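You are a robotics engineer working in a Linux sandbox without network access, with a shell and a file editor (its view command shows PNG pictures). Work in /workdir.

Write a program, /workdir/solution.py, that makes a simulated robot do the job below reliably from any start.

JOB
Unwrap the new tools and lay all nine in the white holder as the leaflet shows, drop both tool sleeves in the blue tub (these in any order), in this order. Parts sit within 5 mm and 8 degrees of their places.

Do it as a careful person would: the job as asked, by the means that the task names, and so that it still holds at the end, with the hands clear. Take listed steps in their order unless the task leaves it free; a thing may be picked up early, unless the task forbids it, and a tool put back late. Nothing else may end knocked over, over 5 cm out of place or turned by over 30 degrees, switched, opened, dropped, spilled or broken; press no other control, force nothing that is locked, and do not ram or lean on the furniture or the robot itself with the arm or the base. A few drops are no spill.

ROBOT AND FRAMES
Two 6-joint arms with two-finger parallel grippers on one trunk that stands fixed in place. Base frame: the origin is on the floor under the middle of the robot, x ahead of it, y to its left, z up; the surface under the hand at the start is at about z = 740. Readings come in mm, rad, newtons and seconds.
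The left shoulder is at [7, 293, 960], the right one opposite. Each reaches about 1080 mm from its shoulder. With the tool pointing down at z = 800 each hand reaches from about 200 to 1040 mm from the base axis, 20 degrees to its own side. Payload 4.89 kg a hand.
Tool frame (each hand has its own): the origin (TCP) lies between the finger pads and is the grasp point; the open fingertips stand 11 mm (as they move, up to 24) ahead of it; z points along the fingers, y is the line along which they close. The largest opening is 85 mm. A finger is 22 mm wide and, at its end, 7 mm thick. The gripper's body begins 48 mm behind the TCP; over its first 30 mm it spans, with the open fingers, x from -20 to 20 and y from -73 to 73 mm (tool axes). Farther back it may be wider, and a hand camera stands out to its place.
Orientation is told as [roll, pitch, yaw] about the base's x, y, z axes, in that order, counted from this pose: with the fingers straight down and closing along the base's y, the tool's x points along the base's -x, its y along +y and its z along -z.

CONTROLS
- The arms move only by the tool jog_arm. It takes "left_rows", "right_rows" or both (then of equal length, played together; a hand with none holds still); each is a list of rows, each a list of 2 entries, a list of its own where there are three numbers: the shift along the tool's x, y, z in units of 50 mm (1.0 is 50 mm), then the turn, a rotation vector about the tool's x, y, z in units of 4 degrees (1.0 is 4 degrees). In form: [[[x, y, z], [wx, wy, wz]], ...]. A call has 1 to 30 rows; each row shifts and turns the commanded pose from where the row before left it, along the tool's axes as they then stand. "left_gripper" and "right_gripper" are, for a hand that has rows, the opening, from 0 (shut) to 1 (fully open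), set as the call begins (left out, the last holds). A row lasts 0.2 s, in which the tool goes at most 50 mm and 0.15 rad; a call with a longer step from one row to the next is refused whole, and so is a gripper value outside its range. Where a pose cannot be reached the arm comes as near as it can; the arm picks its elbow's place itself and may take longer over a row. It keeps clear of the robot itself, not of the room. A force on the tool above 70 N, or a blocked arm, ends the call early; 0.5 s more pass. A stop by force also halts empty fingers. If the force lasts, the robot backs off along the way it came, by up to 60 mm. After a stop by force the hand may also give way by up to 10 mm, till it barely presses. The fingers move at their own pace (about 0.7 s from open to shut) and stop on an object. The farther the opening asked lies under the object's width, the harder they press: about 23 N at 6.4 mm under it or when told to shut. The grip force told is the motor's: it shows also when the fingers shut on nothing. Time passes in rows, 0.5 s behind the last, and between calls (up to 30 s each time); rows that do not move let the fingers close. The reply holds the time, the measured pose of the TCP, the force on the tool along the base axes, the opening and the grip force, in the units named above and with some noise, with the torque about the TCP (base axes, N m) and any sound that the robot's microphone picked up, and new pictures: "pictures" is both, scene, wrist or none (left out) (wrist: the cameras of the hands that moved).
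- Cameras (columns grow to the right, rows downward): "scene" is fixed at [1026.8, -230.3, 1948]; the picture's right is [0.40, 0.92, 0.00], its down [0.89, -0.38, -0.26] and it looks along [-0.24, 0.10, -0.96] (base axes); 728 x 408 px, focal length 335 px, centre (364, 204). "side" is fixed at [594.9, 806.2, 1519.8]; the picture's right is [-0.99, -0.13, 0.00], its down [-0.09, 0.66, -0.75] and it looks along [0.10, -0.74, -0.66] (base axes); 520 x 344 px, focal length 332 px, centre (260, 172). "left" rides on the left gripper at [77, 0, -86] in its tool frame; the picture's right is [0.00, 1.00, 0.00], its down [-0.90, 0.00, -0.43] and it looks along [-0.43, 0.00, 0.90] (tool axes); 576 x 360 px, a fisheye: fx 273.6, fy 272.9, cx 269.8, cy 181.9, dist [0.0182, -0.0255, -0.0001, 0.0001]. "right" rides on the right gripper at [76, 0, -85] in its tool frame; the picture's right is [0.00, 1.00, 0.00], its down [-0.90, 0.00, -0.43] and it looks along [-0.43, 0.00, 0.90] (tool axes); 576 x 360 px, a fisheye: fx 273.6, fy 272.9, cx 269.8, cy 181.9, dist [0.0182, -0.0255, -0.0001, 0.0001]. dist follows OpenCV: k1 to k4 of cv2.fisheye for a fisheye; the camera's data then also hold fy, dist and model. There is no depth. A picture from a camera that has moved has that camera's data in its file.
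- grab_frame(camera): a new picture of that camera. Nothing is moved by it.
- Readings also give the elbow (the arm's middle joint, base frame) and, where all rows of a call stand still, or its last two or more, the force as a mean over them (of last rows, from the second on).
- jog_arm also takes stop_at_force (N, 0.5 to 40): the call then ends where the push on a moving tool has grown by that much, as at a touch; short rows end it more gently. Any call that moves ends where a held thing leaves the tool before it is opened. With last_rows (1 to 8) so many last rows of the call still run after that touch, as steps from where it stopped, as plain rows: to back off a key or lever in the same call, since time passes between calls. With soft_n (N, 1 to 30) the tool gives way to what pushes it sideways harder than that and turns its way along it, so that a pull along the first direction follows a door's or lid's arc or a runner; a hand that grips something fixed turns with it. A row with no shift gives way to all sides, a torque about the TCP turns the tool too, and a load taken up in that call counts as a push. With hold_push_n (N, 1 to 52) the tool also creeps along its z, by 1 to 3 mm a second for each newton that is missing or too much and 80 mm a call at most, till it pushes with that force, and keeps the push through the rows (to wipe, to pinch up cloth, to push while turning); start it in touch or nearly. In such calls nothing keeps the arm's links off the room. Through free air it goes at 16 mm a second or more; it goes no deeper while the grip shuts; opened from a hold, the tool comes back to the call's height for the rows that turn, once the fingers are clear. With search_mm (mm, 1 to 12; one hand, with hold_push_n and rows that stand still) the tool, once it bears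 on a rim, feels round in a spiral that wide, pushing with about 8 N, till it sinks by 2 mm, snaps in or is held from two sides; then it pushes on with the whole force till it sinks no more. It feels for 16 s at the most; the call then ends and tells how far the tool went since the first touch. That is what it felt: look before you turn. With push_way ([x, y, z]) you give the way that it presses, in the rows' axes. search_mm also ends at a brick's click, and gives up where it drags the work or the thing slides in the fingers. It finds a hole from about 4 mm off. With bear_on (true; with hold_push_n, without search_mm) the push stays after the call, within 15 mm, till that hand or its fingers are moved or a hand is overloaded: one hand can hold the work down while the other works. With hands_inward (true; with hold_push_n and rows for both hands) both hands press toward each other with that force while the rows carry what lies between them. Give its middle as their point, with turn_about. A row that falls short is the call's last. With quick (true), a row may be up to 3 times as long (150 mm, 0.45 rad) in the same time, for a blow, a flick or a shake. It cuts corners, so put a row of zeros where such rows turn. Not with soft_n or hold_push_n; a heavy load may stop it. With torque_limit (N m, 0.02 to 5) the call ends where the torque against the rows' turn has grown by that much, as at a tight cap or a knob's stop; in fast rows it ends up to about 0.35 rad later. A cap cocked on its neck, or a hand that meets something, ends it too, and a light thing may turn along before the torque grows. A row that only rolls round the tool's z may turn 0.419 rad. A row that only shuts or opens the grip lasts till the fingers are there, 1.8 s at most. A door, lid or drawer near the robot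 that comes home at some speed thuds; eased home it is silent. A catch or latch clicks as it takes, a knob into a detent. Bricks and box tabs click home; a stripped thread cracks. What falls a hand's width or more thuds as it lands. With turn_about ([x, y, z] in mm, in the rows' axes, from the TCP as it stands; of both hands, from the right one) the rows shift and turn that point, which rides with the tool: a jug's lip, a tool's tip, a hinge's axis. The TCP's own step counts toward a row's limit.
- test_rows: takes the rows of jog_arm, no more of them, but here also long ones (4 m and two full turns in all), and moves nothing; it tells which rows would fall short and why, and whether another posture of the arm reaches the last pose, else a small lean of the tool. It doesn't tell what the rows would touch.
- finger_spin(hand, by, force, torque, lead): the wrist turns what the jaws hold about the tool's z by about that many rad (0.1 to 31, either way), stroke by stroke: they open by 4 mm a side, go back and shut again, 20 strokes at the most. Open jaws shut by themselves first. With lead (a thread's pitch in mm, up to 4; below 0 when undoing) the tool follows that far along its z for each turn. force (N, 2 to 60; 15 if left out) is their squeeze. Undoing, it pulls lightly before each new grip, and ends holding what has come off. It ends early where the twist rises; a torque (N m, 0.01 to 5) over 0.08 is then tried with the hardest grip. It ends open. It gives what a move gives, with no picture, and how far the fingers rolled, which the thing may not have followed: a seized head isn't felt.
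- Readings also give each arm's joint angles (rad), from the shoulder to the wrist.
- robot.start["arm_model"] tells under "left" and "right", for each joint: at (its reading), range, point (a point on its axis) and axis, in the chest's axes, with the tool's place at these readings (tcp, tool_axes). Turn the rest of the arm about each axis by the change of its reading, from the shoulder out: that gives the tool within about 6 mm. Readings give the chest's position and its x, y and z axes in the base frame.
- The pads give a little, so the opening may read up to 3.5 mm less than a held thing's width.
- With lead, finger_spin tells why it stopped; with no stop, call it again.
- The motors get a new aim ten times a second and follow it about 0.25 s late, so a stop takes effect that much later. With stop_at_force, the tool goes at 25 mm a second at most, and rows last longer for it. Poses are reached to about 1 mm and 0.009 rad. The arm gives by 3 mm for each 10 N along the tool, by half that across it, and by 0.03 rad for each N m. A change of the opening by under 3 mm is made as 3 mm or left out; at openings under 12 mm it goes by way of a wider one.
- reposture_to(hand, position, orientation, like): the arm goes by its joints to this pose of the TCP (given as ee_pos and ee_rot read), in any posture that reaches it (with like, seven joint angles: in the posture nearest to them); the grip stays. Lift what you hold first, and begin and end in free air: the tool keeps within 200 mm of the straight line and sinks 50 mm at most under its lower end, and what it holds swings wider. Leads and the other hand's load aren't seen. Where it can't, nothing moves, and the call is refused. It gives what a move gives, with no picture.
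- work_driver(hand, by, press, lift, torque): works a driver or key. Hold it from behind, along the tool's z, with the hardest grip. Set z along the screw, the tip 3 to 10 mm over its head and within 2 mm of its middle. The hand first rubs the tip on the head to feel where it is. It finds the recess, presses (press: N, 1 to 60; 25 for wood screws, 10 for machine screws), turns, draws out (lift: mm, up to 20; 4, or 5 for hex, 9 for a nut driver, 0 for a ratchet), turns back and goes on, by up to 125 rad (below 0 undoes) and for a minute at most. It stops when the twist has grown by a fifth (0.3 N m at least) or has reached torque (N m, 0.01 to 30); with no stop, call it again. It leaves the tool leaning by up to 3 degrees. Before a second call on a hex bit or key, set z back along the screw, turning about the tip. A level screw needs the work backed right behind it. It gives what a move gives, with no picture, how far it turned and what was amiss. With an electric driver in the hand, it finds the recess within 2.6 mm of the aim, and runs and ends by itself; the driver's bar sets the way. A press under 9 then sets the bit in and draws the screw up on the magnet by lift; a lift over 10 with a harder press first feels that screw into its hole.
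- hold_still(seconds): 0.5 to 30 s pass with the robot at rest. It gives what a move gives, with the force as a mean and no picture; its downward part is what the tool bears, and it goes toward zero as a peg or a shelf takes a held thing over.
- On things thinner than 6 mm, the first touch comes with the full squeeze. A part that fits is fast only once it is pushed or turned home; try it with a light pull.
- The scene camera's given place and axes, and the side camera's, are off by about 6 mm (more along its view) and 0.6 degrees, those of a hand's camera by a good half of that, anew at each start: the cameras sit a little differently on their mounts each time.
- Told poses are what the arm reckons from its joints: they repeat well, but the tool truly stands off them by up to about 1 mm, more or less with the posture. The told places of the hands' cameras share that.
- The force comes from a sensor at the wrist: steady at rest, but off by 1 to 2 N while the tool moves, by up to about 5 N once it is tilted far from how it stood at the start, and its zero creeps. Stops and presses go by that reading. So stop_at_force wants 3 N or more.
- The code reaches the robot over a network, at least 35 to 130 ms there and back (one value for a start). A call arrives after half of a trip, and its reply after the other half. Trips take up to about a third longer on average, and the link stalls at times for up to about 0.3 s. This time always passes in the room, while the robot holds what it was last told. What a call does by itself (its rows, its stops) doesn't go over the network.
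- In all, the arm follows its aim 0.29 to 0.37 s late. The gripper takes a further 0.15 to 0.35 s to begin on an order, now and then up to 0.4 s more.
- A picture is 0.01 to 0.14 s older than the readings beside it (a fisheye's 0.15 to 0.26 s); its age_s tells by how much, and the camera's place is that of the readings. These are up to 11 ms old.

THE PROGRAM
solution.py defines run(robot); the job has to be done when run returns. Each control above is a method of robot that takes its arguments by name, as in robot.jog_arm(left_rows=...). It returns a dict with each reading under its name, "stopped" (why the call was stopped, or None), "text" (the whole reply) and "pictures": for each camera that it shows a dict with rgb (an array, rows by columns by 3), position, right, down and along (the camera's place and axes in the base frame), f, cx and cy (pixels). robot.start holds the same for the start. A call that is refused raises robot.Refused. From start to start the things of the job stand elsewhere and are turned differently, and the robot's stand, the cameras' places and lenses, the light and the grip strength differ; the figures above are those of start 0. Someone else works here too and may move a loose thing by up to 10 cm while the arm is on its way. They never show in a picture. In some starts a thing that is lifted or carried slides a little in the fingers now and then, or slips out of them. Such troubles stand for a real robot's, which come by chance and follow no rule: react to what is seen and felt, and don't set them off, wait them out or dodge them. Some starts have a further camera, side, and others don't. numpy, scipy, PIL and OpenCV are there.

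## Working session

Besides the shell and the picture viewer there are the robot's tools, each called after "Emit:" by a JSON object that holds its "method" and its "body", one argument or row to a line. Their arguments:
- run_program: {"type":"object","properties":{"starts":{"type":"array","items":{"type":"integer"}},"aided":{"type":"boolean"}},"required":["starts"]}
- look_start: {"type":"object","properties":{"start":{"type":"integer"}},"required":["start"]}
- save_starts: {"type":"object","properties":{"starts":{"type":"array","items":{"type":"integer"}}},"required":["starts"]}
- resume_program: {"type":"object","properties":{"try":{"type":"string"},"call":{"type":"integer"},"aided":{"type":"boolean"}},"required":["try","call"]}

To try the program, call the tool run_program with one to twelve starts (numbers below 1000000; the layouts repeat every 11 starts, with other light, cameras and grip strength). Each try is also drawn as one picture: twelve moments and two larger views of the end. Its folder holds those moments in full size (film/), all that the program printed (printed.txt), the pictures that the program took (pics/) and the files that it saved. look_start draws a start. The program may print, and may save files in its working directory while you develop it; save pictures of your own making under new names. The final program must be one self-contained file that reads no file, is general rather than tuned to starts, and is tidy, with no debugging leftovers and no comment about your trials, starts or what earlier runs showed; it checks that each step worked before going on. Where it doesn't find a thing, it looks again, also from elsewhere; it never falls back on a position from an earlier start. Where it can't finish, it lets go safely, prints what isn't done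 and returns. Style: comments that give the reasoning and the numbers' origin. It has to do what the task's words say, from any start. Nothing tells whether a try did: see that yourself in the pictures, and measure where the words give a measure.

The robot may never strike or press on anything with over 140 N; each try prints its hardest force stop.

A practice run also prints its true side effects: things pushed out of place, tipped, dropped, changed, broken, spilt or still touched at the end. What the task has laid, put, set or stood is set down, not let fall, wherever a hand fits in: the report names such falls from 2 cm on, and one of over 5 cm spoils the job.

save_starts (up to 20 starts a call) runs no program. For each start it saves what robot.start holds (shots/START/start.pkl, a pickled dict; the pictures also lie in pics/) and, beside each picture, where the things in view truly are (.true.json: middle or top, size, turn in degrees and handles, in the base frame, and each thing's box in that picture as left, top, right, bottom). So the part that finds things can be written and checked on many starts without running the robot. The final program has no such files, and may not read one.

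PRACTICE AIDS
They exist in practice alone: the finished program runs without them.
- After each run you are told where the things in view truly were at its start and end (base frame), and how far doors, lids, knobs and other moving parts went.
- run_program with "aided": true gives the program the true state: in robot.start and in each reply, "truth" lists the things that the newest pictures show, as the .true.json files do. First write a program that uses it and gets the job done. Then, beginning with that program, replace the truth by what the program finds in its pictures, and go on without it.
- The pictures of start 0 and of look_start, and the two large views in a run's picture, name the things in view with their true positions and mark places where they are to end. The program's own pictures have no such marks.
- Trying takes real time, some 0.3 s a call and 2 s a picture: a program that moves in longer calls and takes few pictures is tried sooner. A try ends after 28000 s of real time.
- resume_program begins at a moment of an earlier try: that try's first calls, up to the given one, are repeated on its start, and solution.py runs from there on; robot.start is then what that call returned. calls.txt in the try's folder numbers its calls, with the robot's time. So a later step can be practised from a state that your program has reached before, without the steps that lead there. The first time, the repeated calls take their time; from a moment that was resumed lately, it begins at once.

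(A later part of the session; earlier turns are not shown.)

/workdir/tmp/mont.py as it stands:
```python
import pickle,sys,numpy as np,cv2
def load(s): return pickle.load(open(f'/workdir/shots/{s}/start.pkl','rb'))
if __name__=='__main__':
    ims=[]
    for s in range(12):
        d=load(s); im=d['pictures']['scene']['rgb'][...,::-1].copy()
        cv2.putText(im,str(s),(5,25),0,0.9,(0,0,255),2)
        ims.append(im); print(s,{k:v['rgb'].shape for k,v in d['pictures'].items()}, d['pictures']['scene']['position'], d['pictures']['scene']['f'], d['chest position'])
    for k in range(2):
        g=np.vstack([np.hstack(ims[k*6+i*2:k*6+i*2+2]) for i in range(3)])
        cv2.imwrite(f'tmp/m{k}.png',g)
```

View /workdir/tmp/a.png

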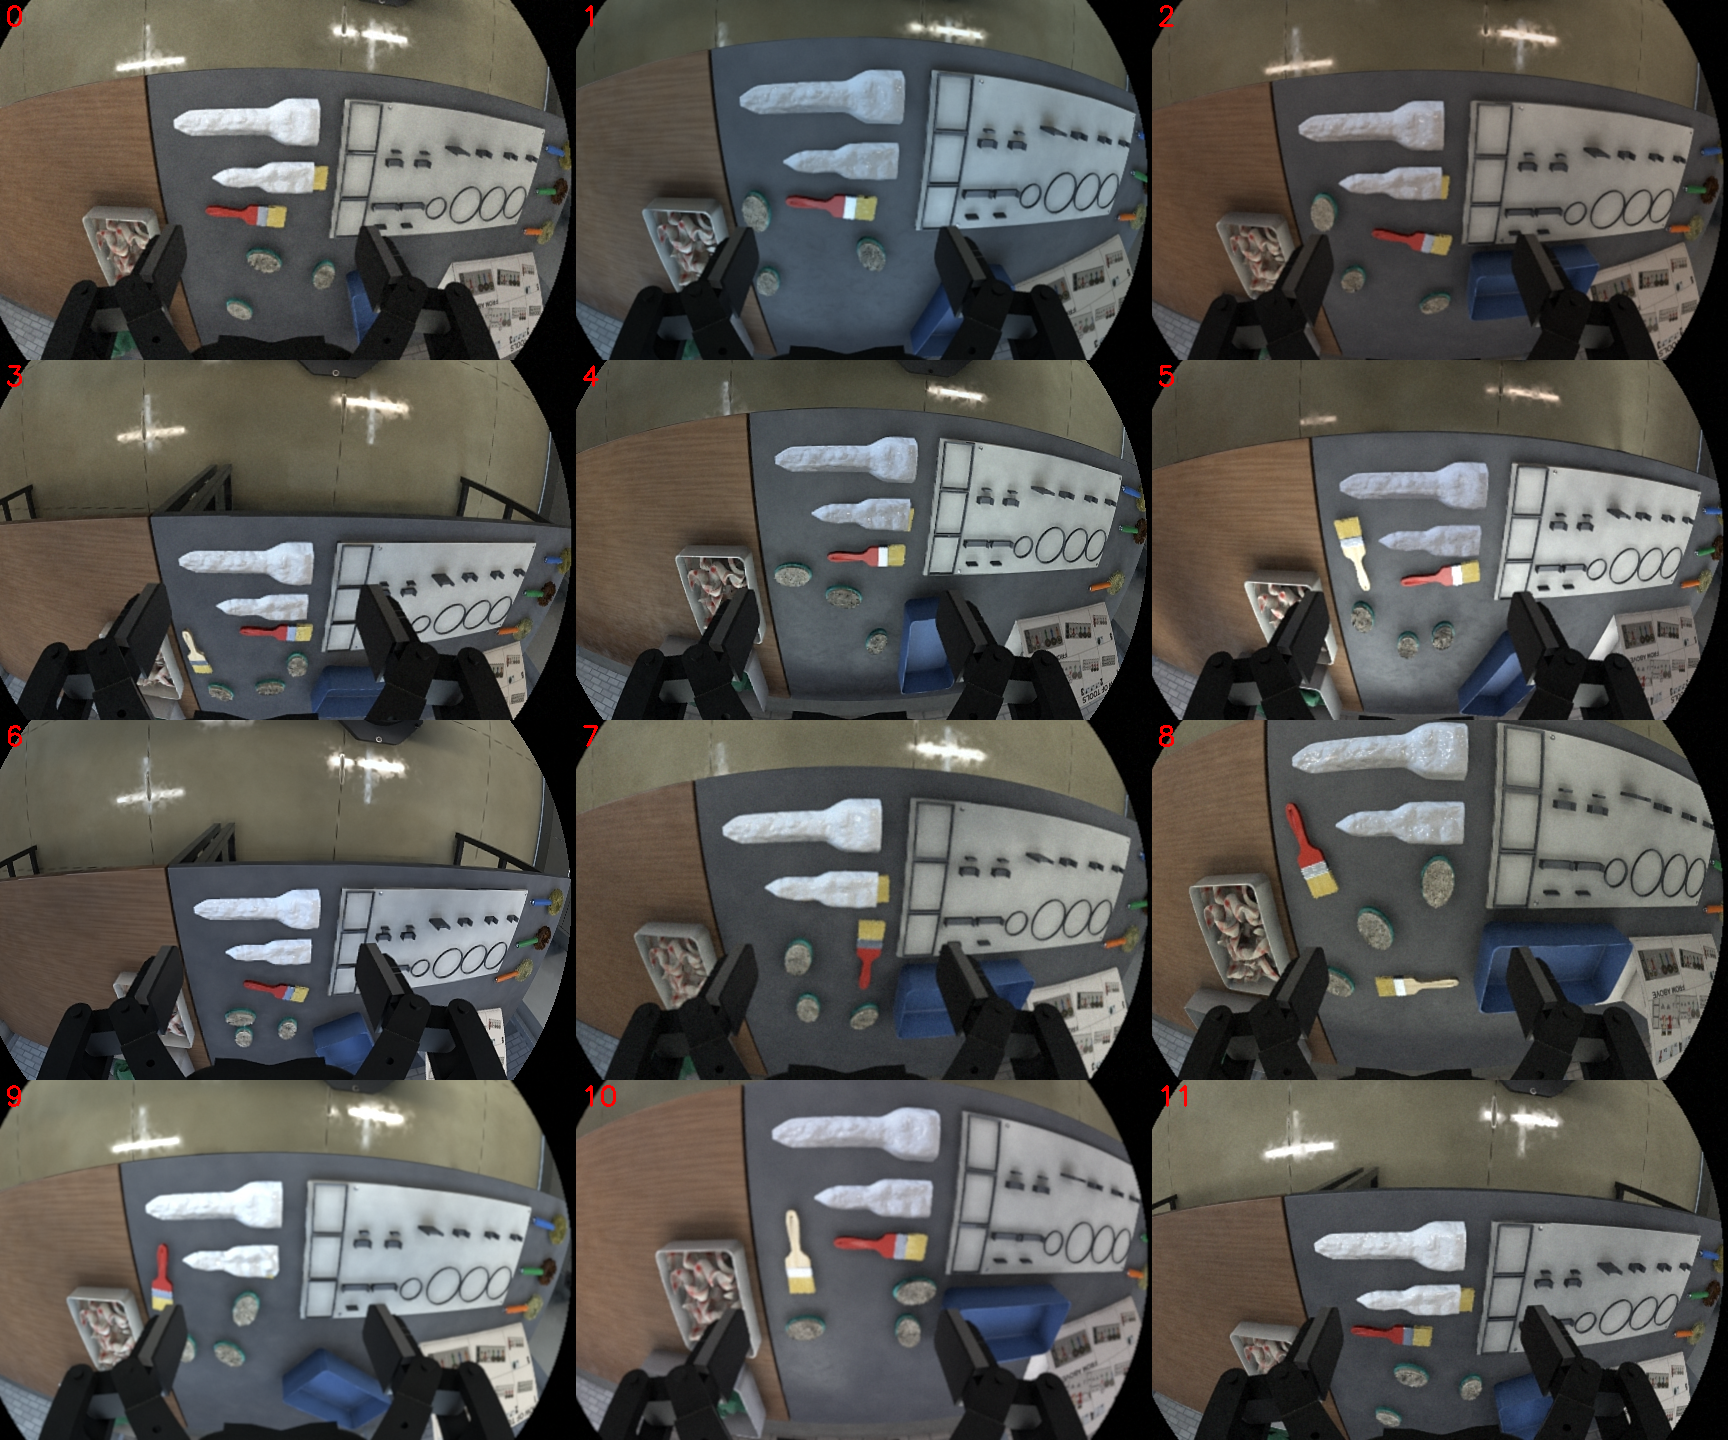

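View /workdir/tmp/b.png

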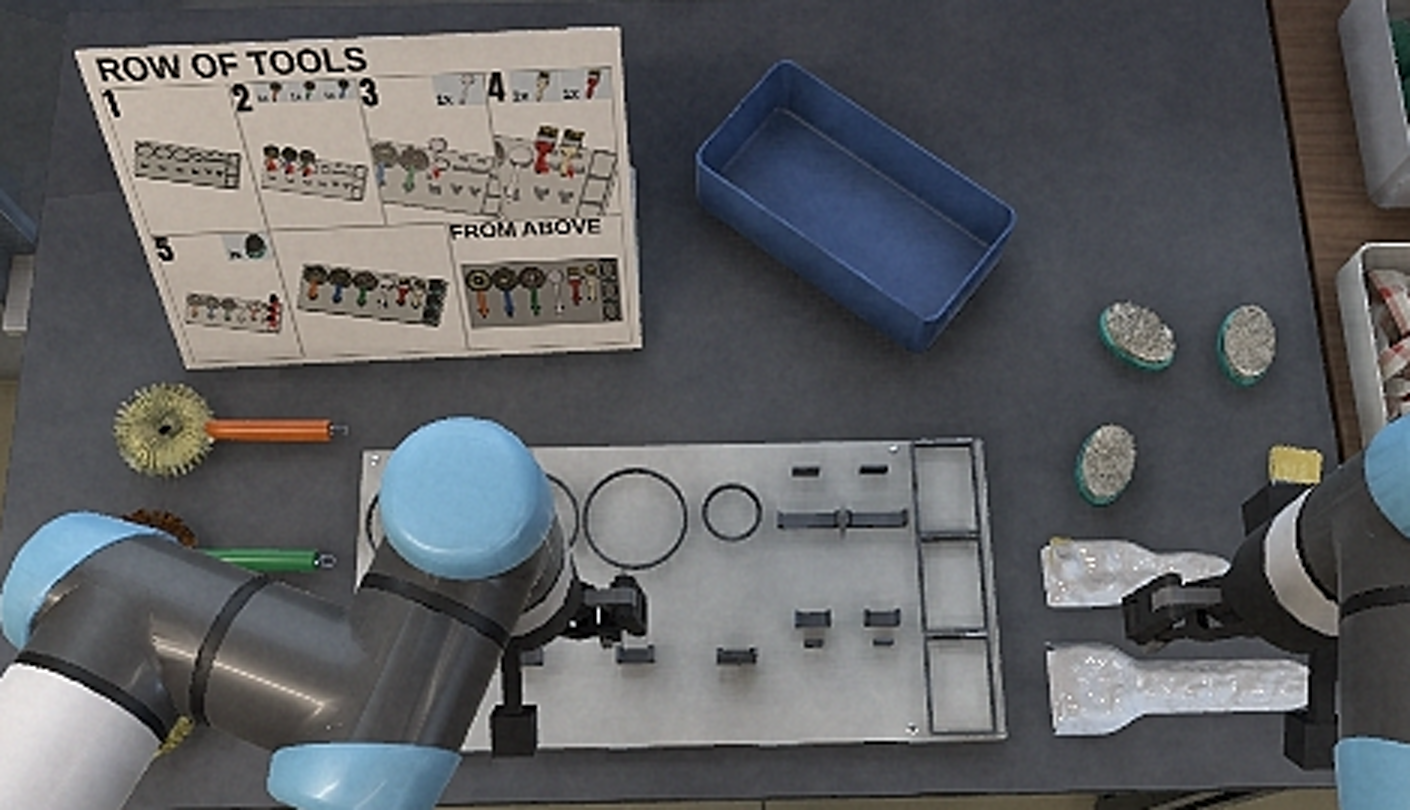

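```bash
cd /workdir; mkdir -p dev; cat > dev/base.py <<'E'
import math, time, pickle
import numpy as np, cv2
from scipy.spatial.transform import Rotation as Rot

DOWN = np.diag([-1.0, 1.0, -1.0])
def rot(yaw=0.0, pitch=0.0, roll=0.0):
    return Rot.from_euler('xyz', [roll, pitch, yaw], degrees=True).as_matrix() @ DOWN

class Bot:
    def __init__(s, robot):
        s.r = robot; s.last = robot.start; s.n = 0; s.truth = {}
    def take(s, rep):
        s.last = rep
        if rep.get('stopped'): print('STOP', rep['stopped'])
        return rep
    def pos(s, h): return np.array(s.last[h + '_ee_pos'], float)
    def R(s, h): return Rot.from_euler('xyz', s.last[h + '_ee_rot']).as_matrix() @ DOWN
    def rows(s, p0, R0, p1, R1, step=40.0, turn=0.14, n=None):
        rv = Rot.from_matrix(R0.T @ R1).as_rotvec()
        n = n or max(1, math.ceil(np.linalg.norm(p1 - p0) / step), math.ceil(np.linalg.norm(rv) / turn))
        out = []
        for i in range(n):
            Ri = R0 @ Rot.from_rotvec(rv * i / n).as_matrix()
            out.append([(Ri.T @ (p1 - p0) / n / 50).tolist(), (np.degrees(rv / n) / 4).tolist()])
        return out
    def move(s, h, p=None, R=None, grip=None, step=40.0, turn=0.14, **kw):
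        p = s.pos(h) if p is None else np.array(p, float)
        R = s.R(h) if R is None else R
        rows = s.rows(s.pos(h), s.R(h), p, R, step, turn)
        for i in range(0, len(rows), 30):
            a = {h + '_rows': rows[i:i + 30]}
            if grip is not None: a[h + '_gripper'] = grip / 85.0
            rep = s.take(s.r.jog_arm(**a, **kw))
            if rep['stopped']: break
        return rep
    def grip(s, h, w, n=1):
        return s.take(s.r.jog_arm(**{h + '_rows': [[[0,0,0],[0,0,0]]] * n, h + '_gripper': w / 85.0}))
    def look(s, c):
        rep = s.r.grab_frame(camera=c)
        if 'truth' in rep: s.truth = rep['truth']
        return rep['pictures'][c]
    def say(s, h, tag=''):
        L = s.last
        print(tag, h, 't', L['t'], 'p', L[h + '_ee_pos'], 'r', L[h + '_ee_rot'], 'F', L[h + '_ft_force'], 'M', L[h+'_moment'], 'w', L[h + '_width'], 'g', L[h + '_finger_force'])
E
cat > dev/e1.py <<'E'
def run(robot):
    b = Bot(robot)
    print(robot.start.get('truth'))
    for p, R in [((900,300,1000), rot(0,-20)), ((930,330,950), rot(0,-30)), ((950,230,900), rot(0,-30)), ((750,380,900), rot(0,0)), ((750,380,950), rot(90,0)),((750,100,950), rot(0,0)), ((750,100,850), rot(0,0)),((720,0,850), rot(-90,0))]:
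        rep = b.move('left', p, R); b.say('left'); b.look('left')
    print(rep['text'])
    b.move('left', (600,300,1050), rot())
    for p, R in [((700,-480,900), rot(0,0)), ((660,-400,830), rot(90,0)), ((660,-420,830), rot(-90,0)), ((800,-250,860), rot(0,0)), ((680,-250,860), rot(0,0)), ((750,-200,830), rot(90,0)), ((920,-420,850), rot(0,0))]:
        b.move('right', p, R); b.say('right'); b.look('right')
    rep = robot.grab_frame(camera='scene'); print(rep.keys(), rep['text'])
E
cat dev/base.py dev/e1.py > solution.py
```

```text
(no output)
```

Emit:
{"method": "run_program", "body": {
  "starts": [0],
  "aided": true
}}

```text
start 0: the program ran to its end; ended at 46 s after 32 calls; force stops 0; side effects: none; picture: runs/003_start0/film.png
truly, at the start (base frame, mm): blue-handled pot brush middle [620.0, 331.0, 754.0], turned 87.0 degrees; green-handled pot brush middle [740.0, 350.0, 754.0], turned 90.0 degrees; orange-handled pot brush middle [881.0, 369.0, 754.0], turned 84.0 degrees; gravy ladle middle [613.0, -492.0, 746.0], turned 90.0 degrees; cream basting brush middle [709.0, -440.0, 746.0], turned 89.0 degrees; red basting brush middle [785.0, -510.0, 746.0], turned 84.0 degrees; teal vegetable brush middle [941.0, -345.0, 752.0], turned 175.0 degrees; teal vegetable brush middle [895.0, -474.0, 752.0], turned -117.0 degrees; teal vegetable brush middle [1063.0, -536.0, 752.0], turned 40.0 degrees; tool sleeve middle [613.0, -505.0, 746.0]; blue tub middle [1054.0, -187.0, 777.0], turned -163.0 degrees; tool sleeve middle [713.0, -474.0, 746.0]
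truly, at the end (base frame, mm): blue-handled pot brush middle [620.0, 331.0, 754.0], turned 87.0 degrees; green-handled pot brush middle [740.0, 350.0, 754.0], turned 90.0 degrees; orange-handled pot brush middle [881.0, 369.0, 754.0], turned 84.0 degrees; gravy ladle middle [613.0, -492.0, 746.0], turned 90.0 degrees; cream basting brush middle [709.0, -440.0, 746.0], turned 89.0 degrees; red basting brush middle [785.0, -510.0, 746.0], turned 84.0 degrees; teal vegetable brush middle [941.0, -345.0, 752.0], turned 175.0 degrees; teal vegetable brush middle [895.0, -474.0, 752.0], turned -117.0 degrees; teal vegetable brush middle [1063.0, -536.0, 752.0], turned 40.0 degrees; tool sleeve middle [613.0, -505.0, 746.0]; blue tub middle [1054.0, -187.0, 777.0], turned -163.0 degrees; tool sleeve middle [713.0, -474.0, 746.0]; tea towel middle [892.0, -768.0, 760.0], its own corners [[1004.0, -843.0, 769.0], [1004.0, -694.0, 745.0], [791.0, -694.0, 745.0], [782.0, -839.0, 764.0]], 25% lying open; white towel tub middle [893.0, -770.0, 765.0], turned -90.0 degrees
 1000.2] r [-0.002, -0.349, -0.002] F [0.0, 0.2, -0.7] M [-0.02, -0.03, -0.03] w 85.3 g 0.1
 left t 4.3 p [929.8, 331.0, 950.1] r [-0.003, -0.524, 0.0] F [-0.5, 0.6, -0.2] M [-0.07, -0.06, -0.06] w 85.3 g 0.0
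 left t 5.9 p [951.1, 229.7, 899.2] r [0.003, -0.522, 0.004] F [-0.3, 0.6, -0.4] M [-0.05, 0.0, -0.08] w 85.3 g 0.1
 left t 8.3 p [749.4, 380.3, 900.0] r [0.0, -0.004, 0.001] F [0.1, -0.3, 0.0] M [0.06, 0.03, -0.03] w 85.3 g 0.0
 left t 11.5 p [750.4, 379.8, 950.4] r [0.002, -0.004, 1.569] F [-0.2, 0.0, -0.1] M [0.0, 0.0, -0.02] w 85.3 g 0.0
 left t 14.8 p [750.6, 99.9, 950.8] r [-0.005, 0.0, 0.0] F [-0.1, 0.0, 0.3] M [0.0, 0.02, -0.01] w 85.3 g 0.0
 left t 16.4 p [750.2, 100.1, 849.9] r [-0.004, 0.0, 0.0] F [0.0, -0.1, 0.7] M [0.02, 0.01, 0.0] w 85.3 g 0.0
 left t 19.7 p [719.7, 0.5, 849.5] r [-0.002, 0.003, -1.571] F [0.1, 0.2, 0.1] M [-0.03, 0.05, -0.02] w 85.3 g 0.0
t: 19.7
left_ee_pos: [719.7, 0.5, 849.5]
left_ee_rot: [-0.002, 0.003, -1.571]
left_ft_force: [0.1, 0.2, 0.1]
left_moment: [-0.03, 0.05, -0.02]
left_width: 85.3
left_finger_force: 0.0
left_joint angles: [0.394, 0.824, 0.0, 1.159, 1.977, 1.574, -1.176]
left_elbow: [345.0, 294.0, 1249.0]
right_ee_pos: [594.1, -463.4, 1086.2]
right_ee_rot: [0.002, -0.002, 0.0]
right_ft_force: [0.1, -0.2, -0.2]
right_moment: [0.02, 0.0, 0.0]
right_width: 85.3
right_finger_force: 0.0
right_joint angles: [-0.335, 0.072, 0.0, 1.642, 1.716, 1.569, -0.335]
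right_elbow: [90.9, -423.0, 1384.2]
left joints allow a turn about the tool's z of: [1.745, -4.189]
chest position: [-0.0, 0.0, 960.0]
chest axes: [[1.0, 0.0, 0.0], [0.0, 1.0, 0.0], [0.0, 0.0, 1.0]]
 right t 24.9 p [699.7, -480.1, 900.1] r [0.002, 0.0, 0.0] F [-0.2, -0.3, 0.2] M [0.02, -0.06, 0.04] w 85.3 g 0.1
 right t 28.2 p [659.7, -400.6, 829.3] r [0.0, 0.003, 1.57] F [0.0, 0.2, -0.1] M [-0.04, 0.0, 0.01] w 85.3 g 0.1
 right t 33.8 p [660.0, -419.5, 829.3] r [0.0, 0.003, -1.567] F [0.4, 0.6, -0.3] M [-0.09, 0.07, -0.02] w 85.3 g 0.0
 right t 37.0 p [801.0, -249.9, 859.8] r [-0.007, 0.005, -0.002] F [0.1, -0.2, -0.3] M [0.02, 0.0, 0.01] w 85.3 g 0.1
 right t 38.8 p [679.4, -250.1, 859.2] r [0.002, -0.007, -0.003] F [0.6, 0.2, -0.1] M [-0.02, 0.09, 0.01] w 85.3 g 0.1
 right t 42.0 p [750.2, -199.8, 829.1] r [0.007, 0.0, 1.572] F [-0.2, -0.1, 0.1] M [0.0, -0.03, 0.01] w 85.3 g 0.0
 right t 45.4 p [919.4, -420.3, 851.2] r [0.0, -0.002, 0.0] F [0.0, 0.4, -0.5] M [-0.09, 0.01, 0.02] w 85.3 g 0.1
dict_keys(['stopped', 'text', 'taken', 'truth', 'pictures']) taken
```

```bash
cd /workdir; ls runs/003_start0 runs/003_start0/pics; cat > tmp/grid.py <<'E'
import sys,cv2,numpy as np,os
def grid(files,cols=3,sc=1.0,out='/workdir/tmp/a.png',rot=False):
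    ims=[]
    for f in files:
        im=cv2.imread(f) if isinstance(f,str) else f
        if rot: im=im[::-1,::-1].copy()
        im=cv2.resize(im,None,fx=sc,fy=sc,interpolation=cv2.INTER_CUBIC)
        if isinstance(f,str): cv2.putText(im,os.path.basename(f)[:-4],(5,16),0,0.5,(0,255,255),1)
        ims.append(im)
    H=max(i.shape[0] for i in ims); W=max(i.shape[1] for i in ims)
    rows=(len(ims)+cols-1)//cols
    g=np.zeros((H*rows,W*cols,3),np.uint8)
    for k,i in enumerate(ims): g[k//cols*H:k//cols*H+i.shape[0],k%cols*W:k%cols*W+i.shape[1]]=i
    cv2.imwrite(out,g)
if __name__=='__main__':
    grid(sys.argv[4:],int(sys.argv[2]),float(sys.argv[3]),'/workdir/tmp/'+sys.argv[1]+'.png')
E
python3 - <<'E'
import sys,glob; sys.path.insert(0,'tmp')
from grid import grid
L=sorted(glob.glob('runs/003_start0/pics/*left.png'));R=sorted(glob.glob('runs/003_start0/pics/*right.png'))
print(L,R)
grid(L[-8:-4],2,1.6,'tmp/a.png',True); grid(L[-4:],2,1.6,'tmp/b.png',True); grid(R[-7:-1],2,1.6,'tmp/c.png',True)
E
```

```text
runs/003_start0:
calls.txt
film
film.png
pics
printed.txt
solution.py

runs/003_start0/pics:
000_left.json
000_left.png
000_right.json
000_right.png
000_scene.json
000_scene.png
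000_side.json
000_side.png
002_left.json
002_left.png
004_left.json
004_left.png
007_left.json
007_left.png
009_left.json
009_left.png
012_left.json
012_left.png
014_left.json
014_left.png
016_left.json
016_left.png
019_left.json
019_left.png
023_right.json
023_right.png
025_right.json
025_right.png
028_right.json
028_right.png
030_right.json
030_right.png
032_right.json
032_right.png
035_right.json
035_right.png
038_right.json
038_right.png
039_scene.json
039_scene.png
['runs/003_start0/pics/000_left.png', 'runs/003_start0/pics/002_left.png', 'runs/003_start0/pics/004_left.png', 'runs/003_start0/pics/007_left.png', 'runs/003_start0/pics/009_left.png', 'runs/003_start0/pics/012_left.png', 'runs/003_start0/pics/014_left.png', 'runs/003_start0/pics/016_left.png', 'runs/003_start0/pics/019_left.png'] ['runs/003_start0/pics/000_right.png', 'runs/003_start0/pics/023_right.png', 'runs/003_start0/pics/025_right.png', 'runs/003_start0/pics/028_right.png', 'runs/003_start0/pics/030_right.png', 'runs/003_start0/pics/032_right.png', 'runs/003_start0/pics/035_right.png', 'runs/003_start0/pics/038_right.png']
```

View /workdir/tmp/a.png

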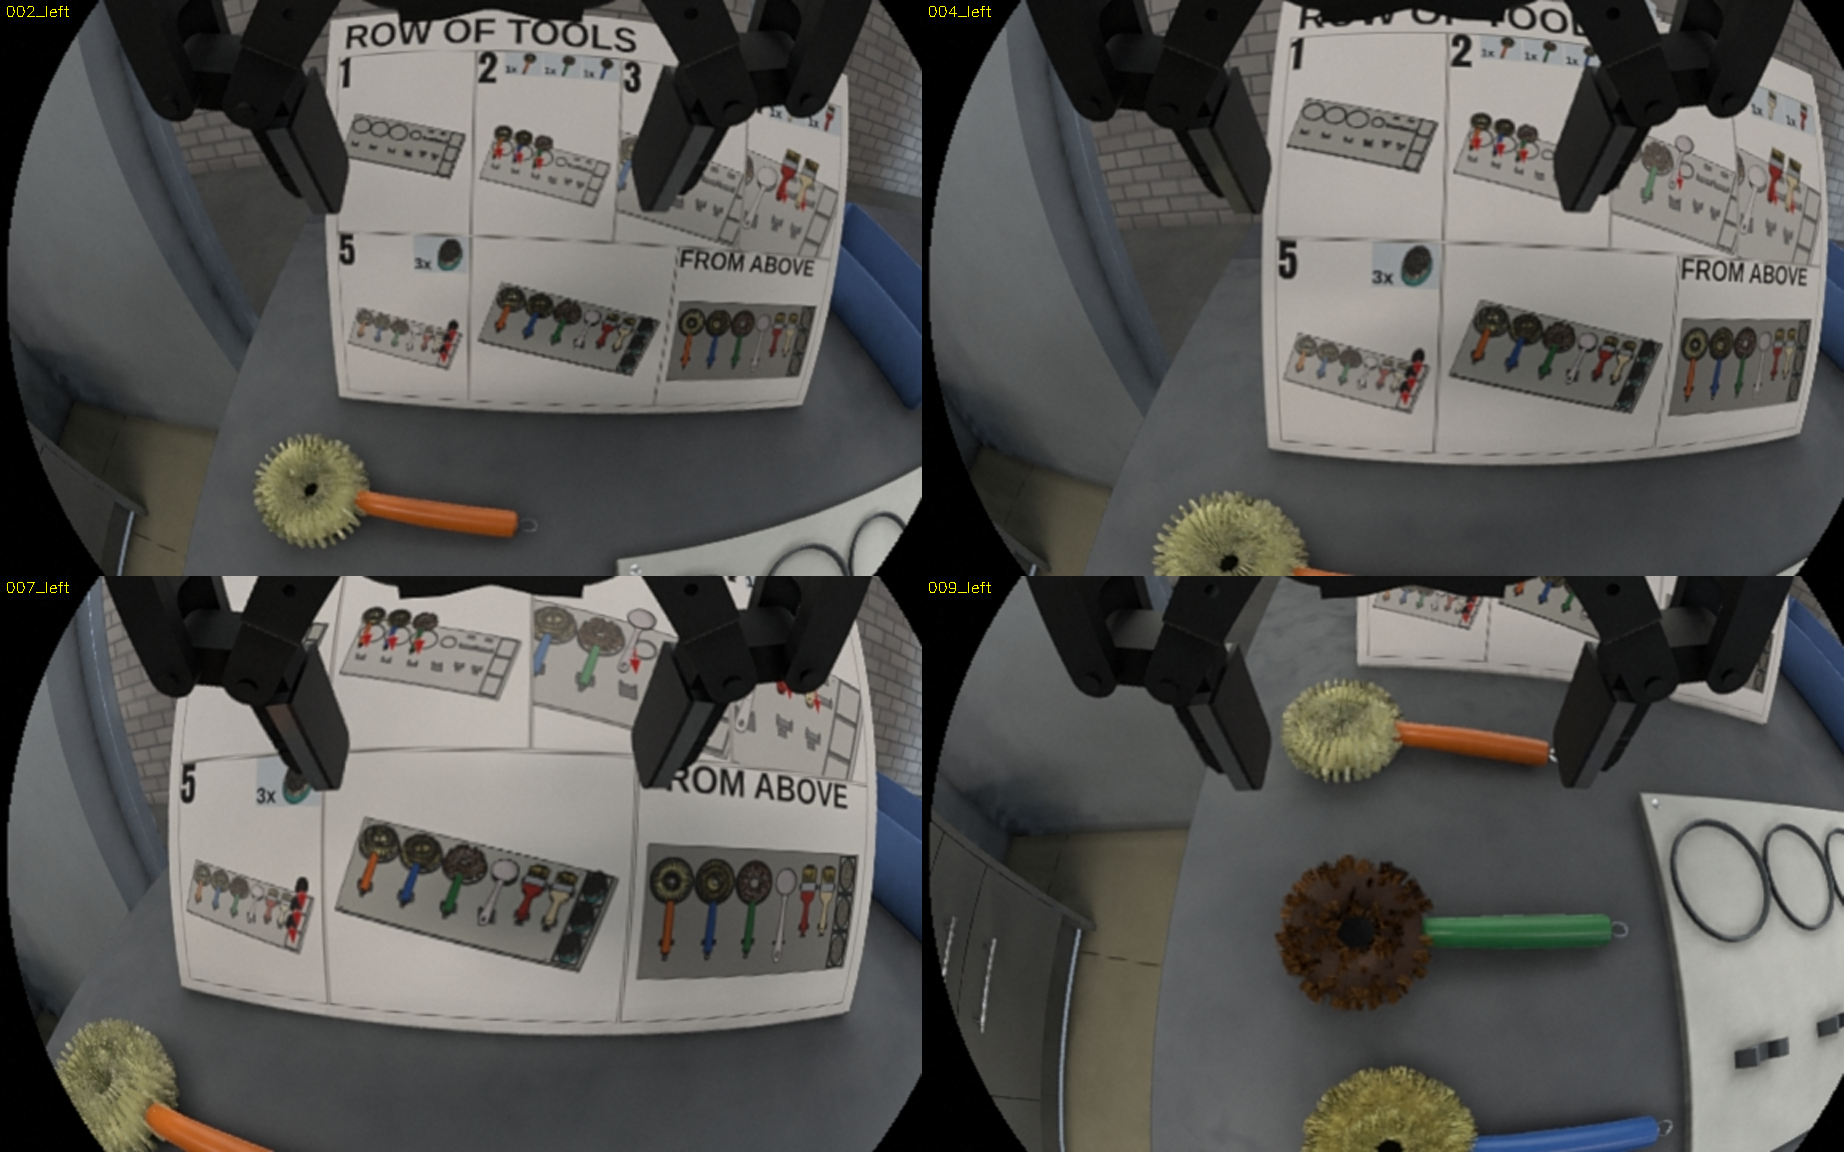

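View /workdir/tmp/b.png

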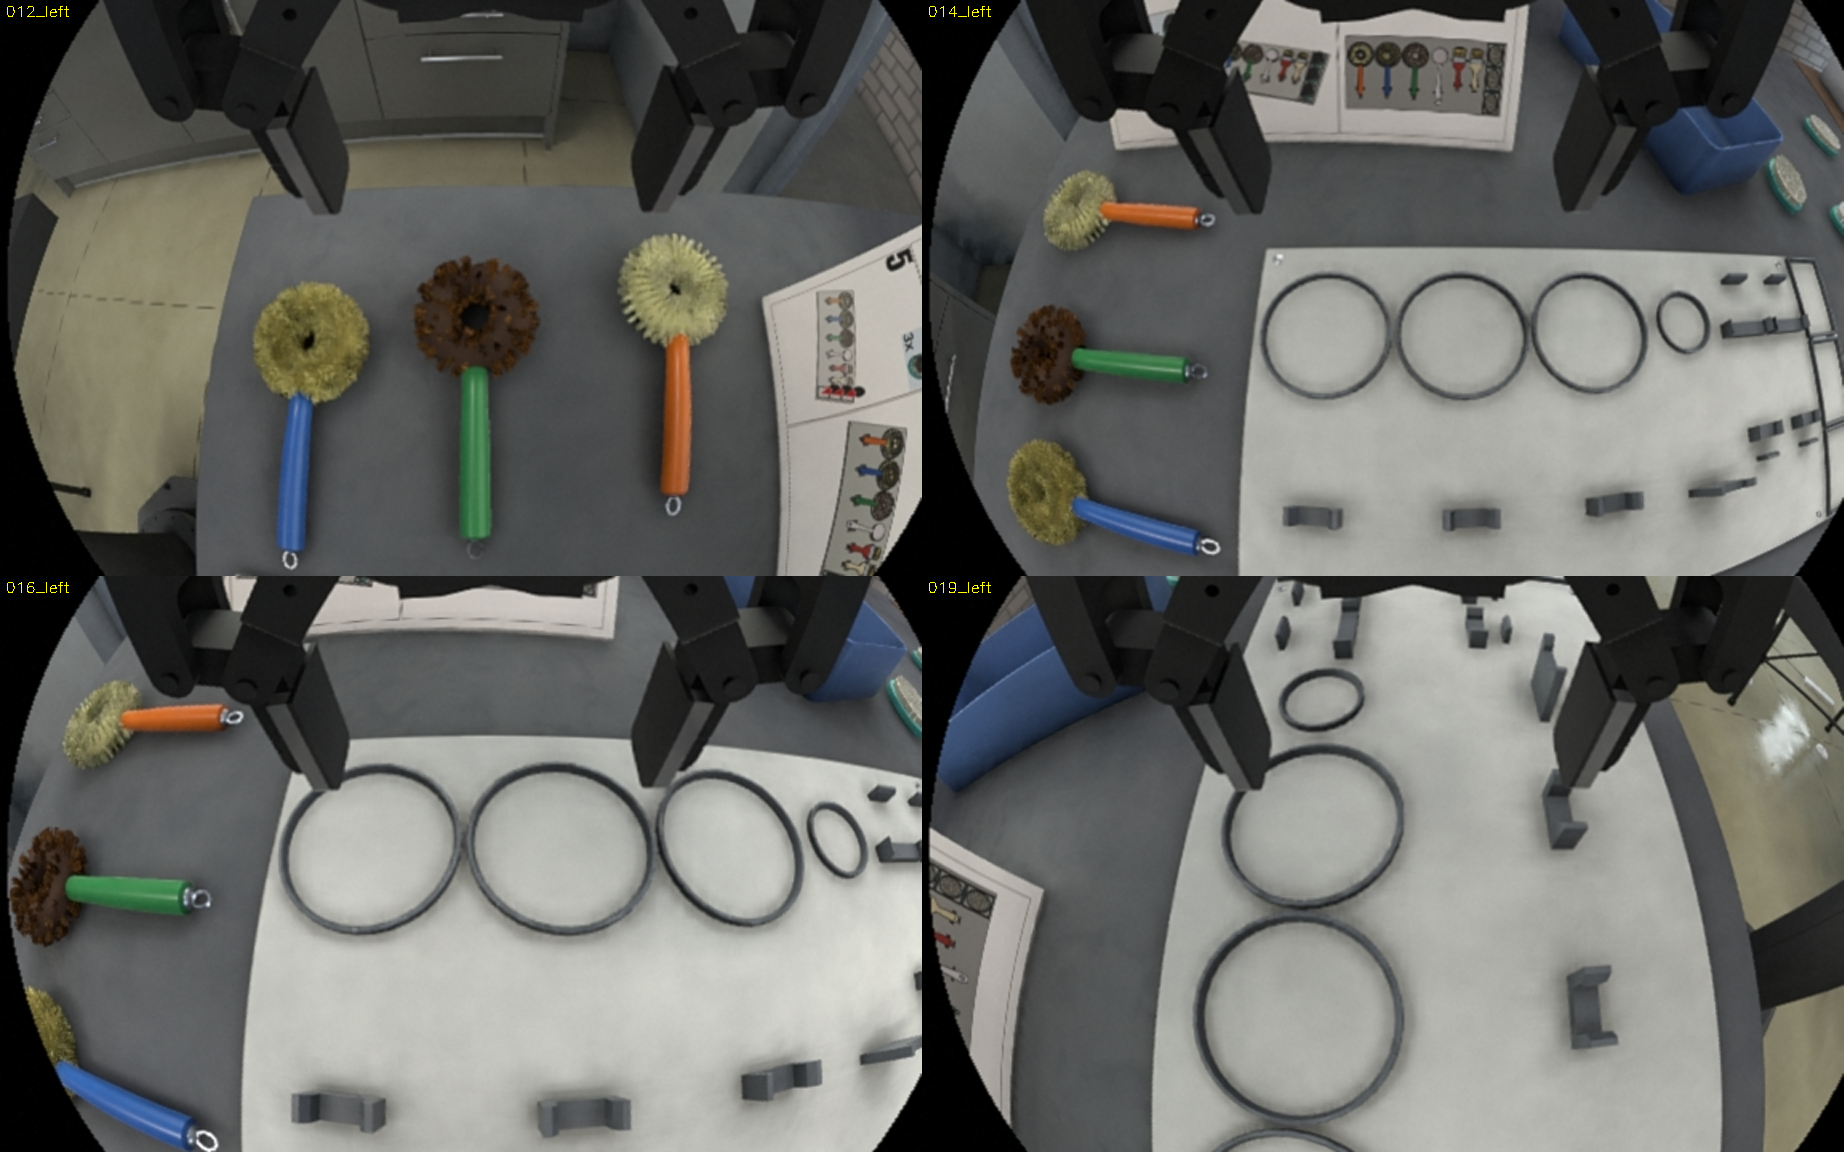

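View /workdir/tmp/c.png

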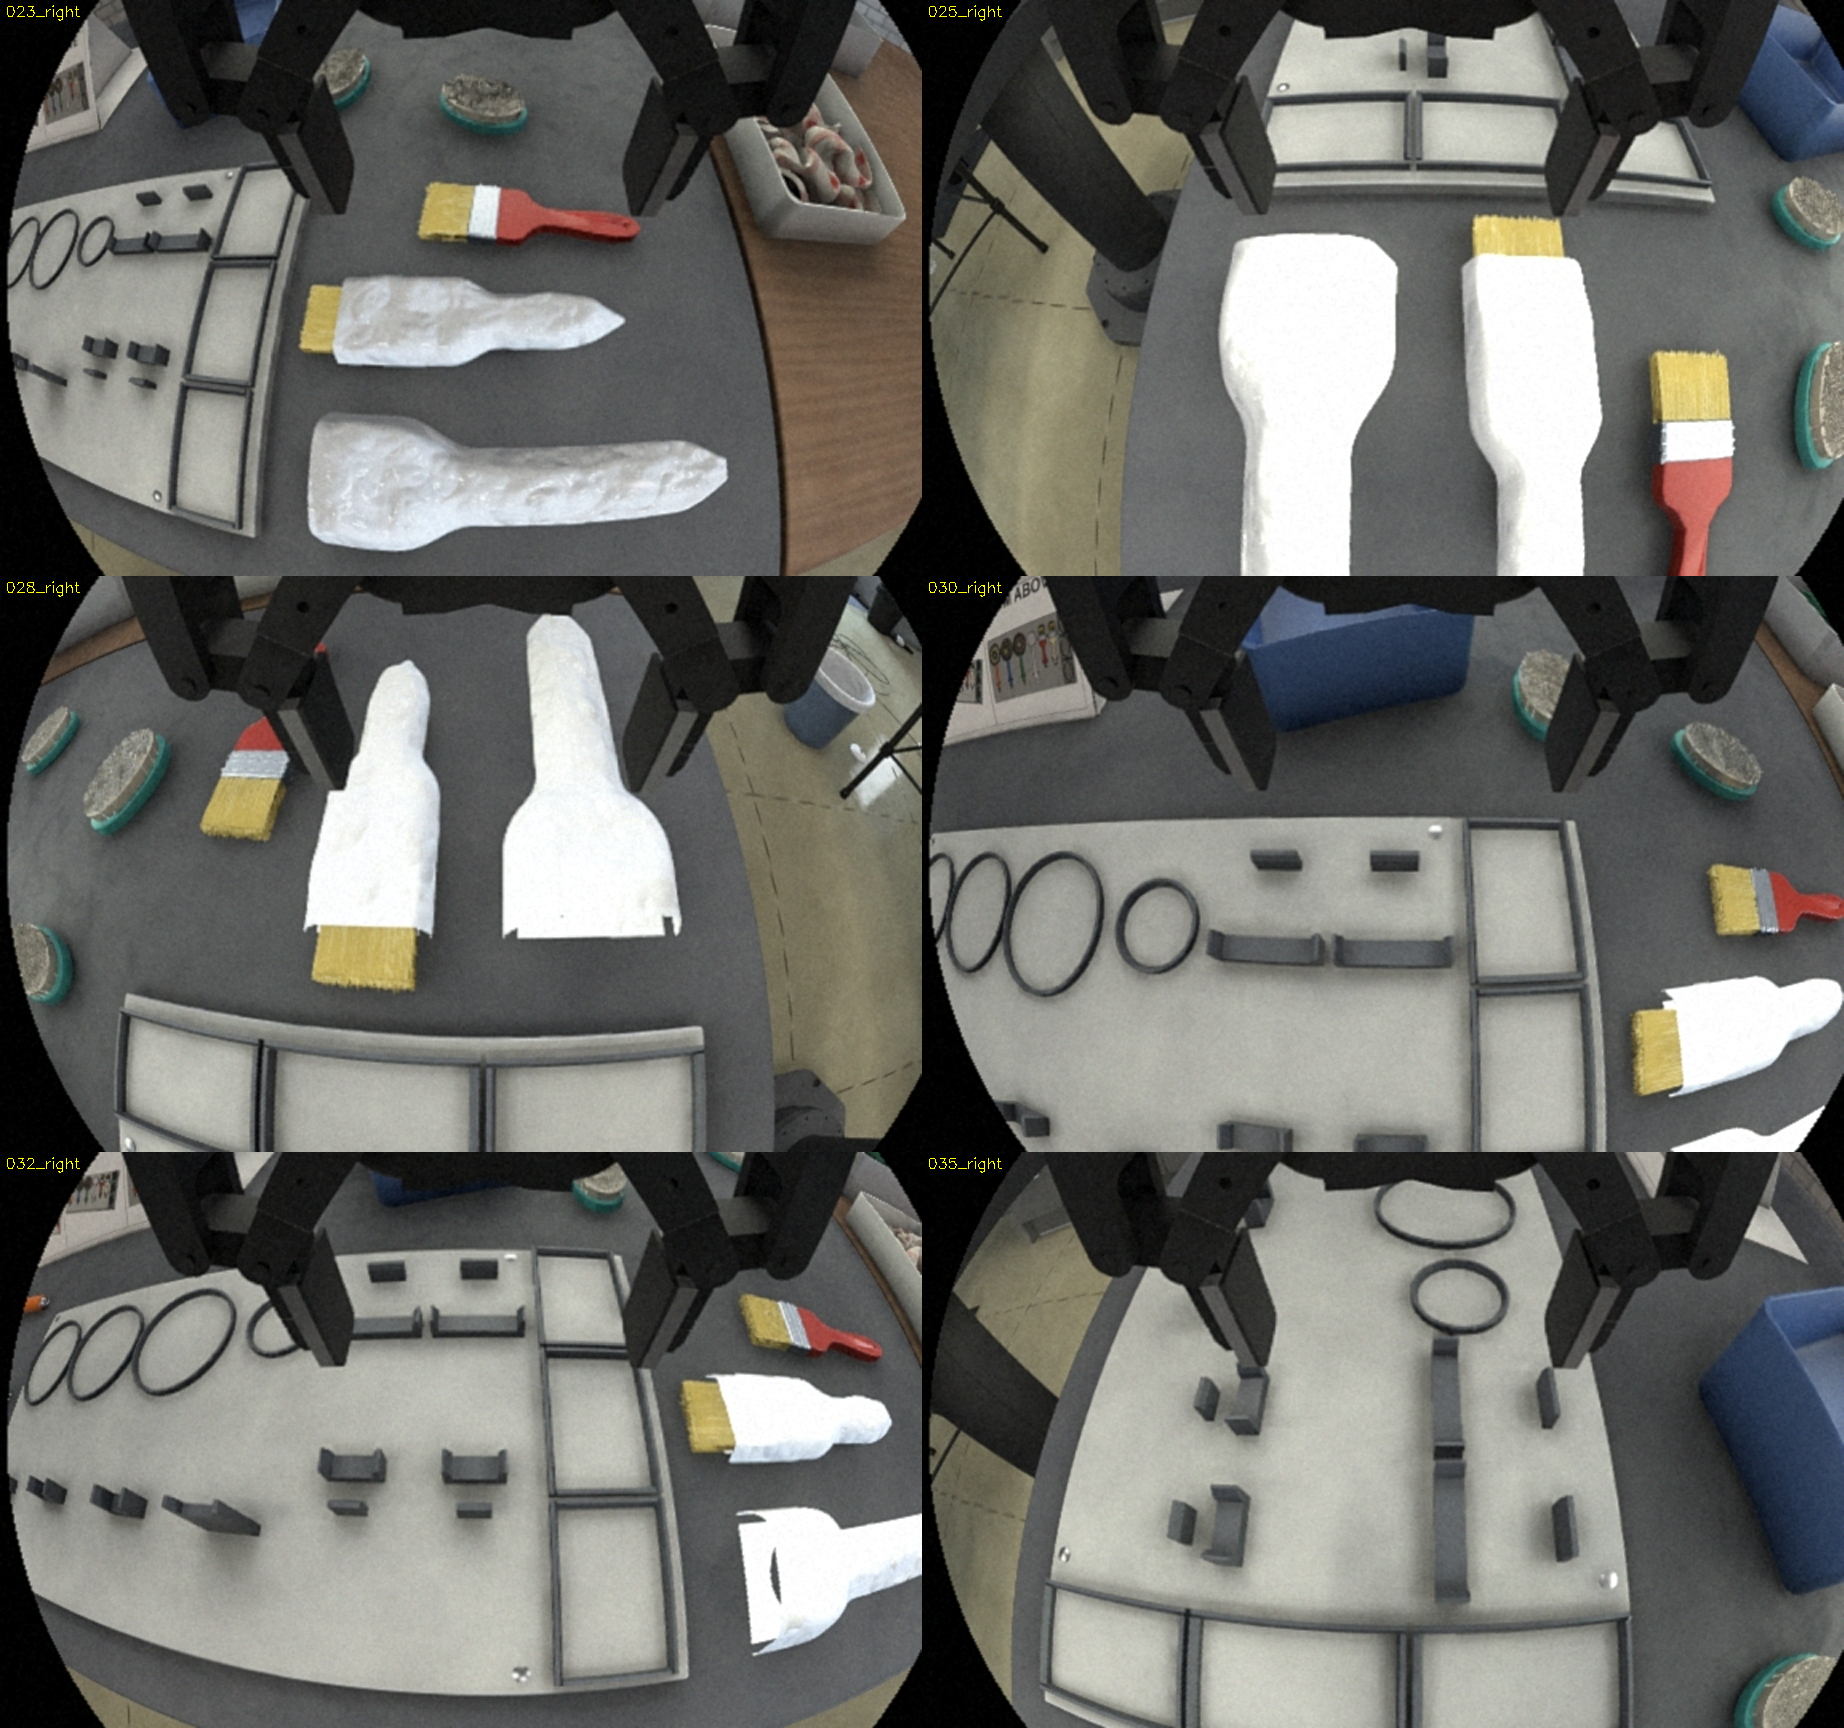

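View /workdir/runs/003_start0/film.png

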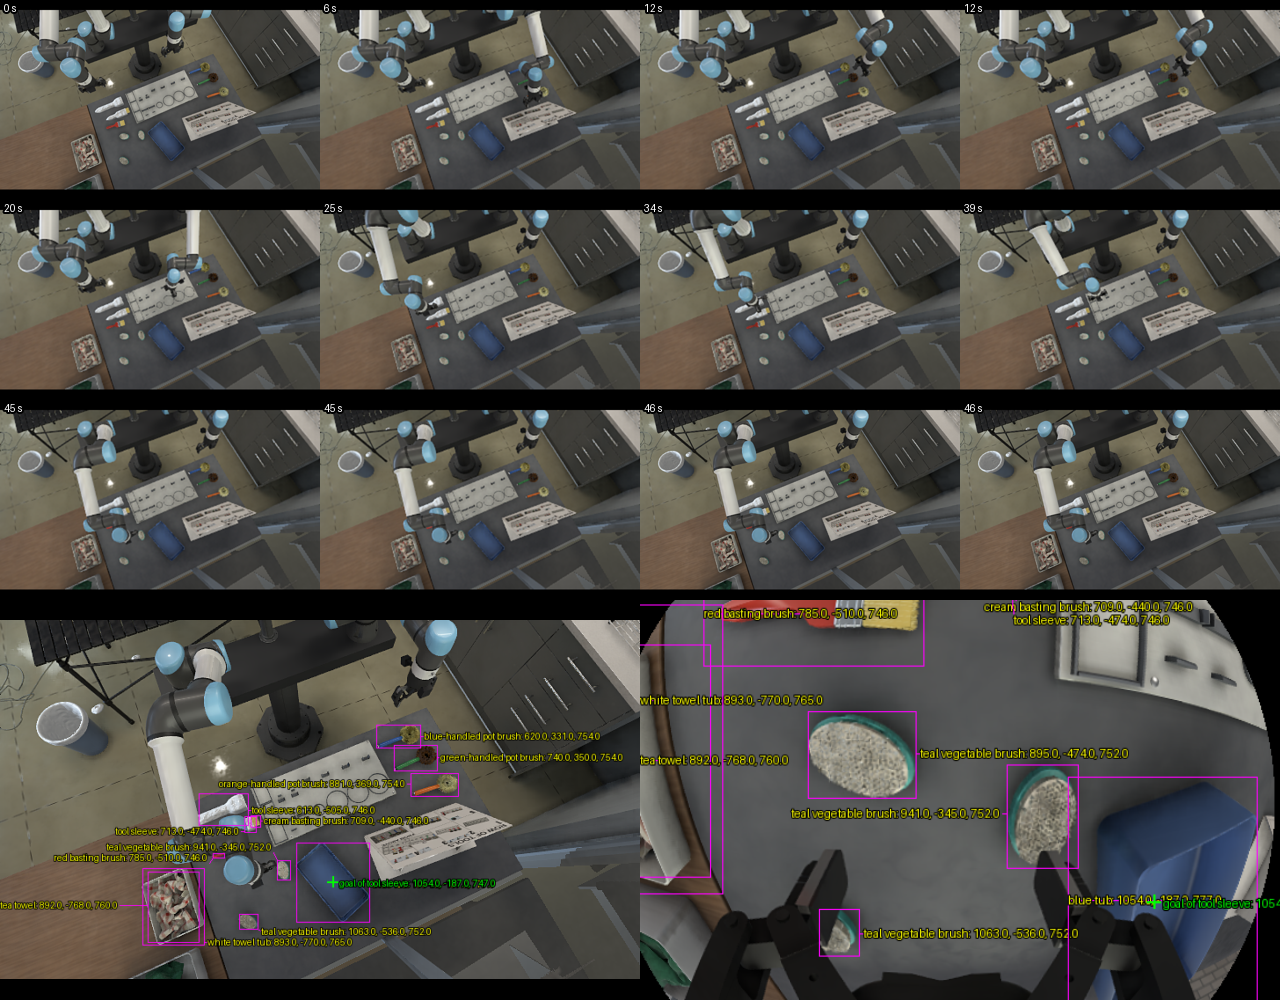

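```bash
cd /workdir; python3 - <<'E'
import sys; sys.path.insert(0,'tmp')
from mont import *
from grid import grid
import json
def proj(p,P):
    d=np.asarray(P)-p['position']; x=d@p['right'];y=d@p['down'];z=d@p['along']
    if p.get('model')=='fisheye':
        r=np.hypot(x,y);t=np.arctan2(r,z);k=p['dist'];td=t*(1+k[0]*t**2+k[1]*t**4+k[2]*t**6+k[3]*t**8)
        return p['cx']+p['f']*x*td/r,p['cy']+p['fy']*y*td/r
    return p['cx']+p['f']*x/z,p['cy']+p['f']*y/z
ims=[]
for s in range(11):
    d=load(s)
    T=json.load(open(f'shots/{s}/pics/000_scene.true.json'))['things']
    sl=min([t['centre'] for t in T if t['name']=='tool sleeve'])
    X,Y=np.meshgrid(np.arange(sl[0]+560,sl[0]+300,-1.0),np.arange(sl[1]+980,sl[1]+400,-1.0),indexing='ij')
    P=np.stack([X,Y,745+np.clip(X-sl[0]-380,0,999)*1.0],-1)
    row=[]
    for c in ['scene','left']:
        u,v=proj(d['pictures'][c],P); row.append(cv2.remap(d['pictures'][c]['rgb'][...,::-1],u.astype('f4'),v.astype('f4'),cv2.INTER_CUBIC))
    im=np.hstack(row); cv2.putText(im,str(s),(5,25),0,0.9,(0,0,255),2); ims.append(im)
grid(ims,2,0.85,'tmp/a.png')
E
cat > dev/e2.py <<'E'
def T(b, names):
    for t in b.truth:
        if any(n in t['name'] for n in names): print('   ', {k: v for k, v in t.items() if k not in ('box', 'size', 'foot_top_z')})
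def run(robot):
    b = Bot(robot)
    b.move('right', (780,-400,790), rot(90))
    for w in [85,70,55,40,25,10,0]:
        b.grip('right', w, 3)
        b.move('right', (780,-400,770 if w<60 else 764), rot(90)) 
        b.move('right', (780,-400,740), rot(90), step=1.2, stop_at_force=4); b.say('right', w)
        b.take(robot.hold_still(seconds=0.5)); b.say('right', '   ')
        b.move('right', (780,-400,775), rot(90))
    b.move('right', (613,-612,850), rot(90), grip=40)
    b.move('left', (620,-150,900), rot(-90,-30))
    b.move('left', (613,-290,800), rot(-90,-30)); b.say('left'); b.look('left')
    b.move('left', (650,-330,860), rot(-90,-20)); b.say('left'); b.look('left')
    b.move('right', (613,-614,765), rot(90)); b.look('right')
    b.grip('right', 0, 4); b.say('right'); b.look('right'); b.look('left'); T(b, ['ladle','sleeve'])
    for dy, z in [(5,800),(15,840),(30,870),(40,900),(30,915),(0,915),(-40,900),(-80,880),(-130,860),(-190,830),(-240,800)]:
        b.move('right', (613,-614+dy,z), rot(90), step=10); b.say('right'); b.look('left'); T(b, ['ladle'])
E
cat dev/base.py dev/e2.py > solution.py
```

```text
(no output)
```

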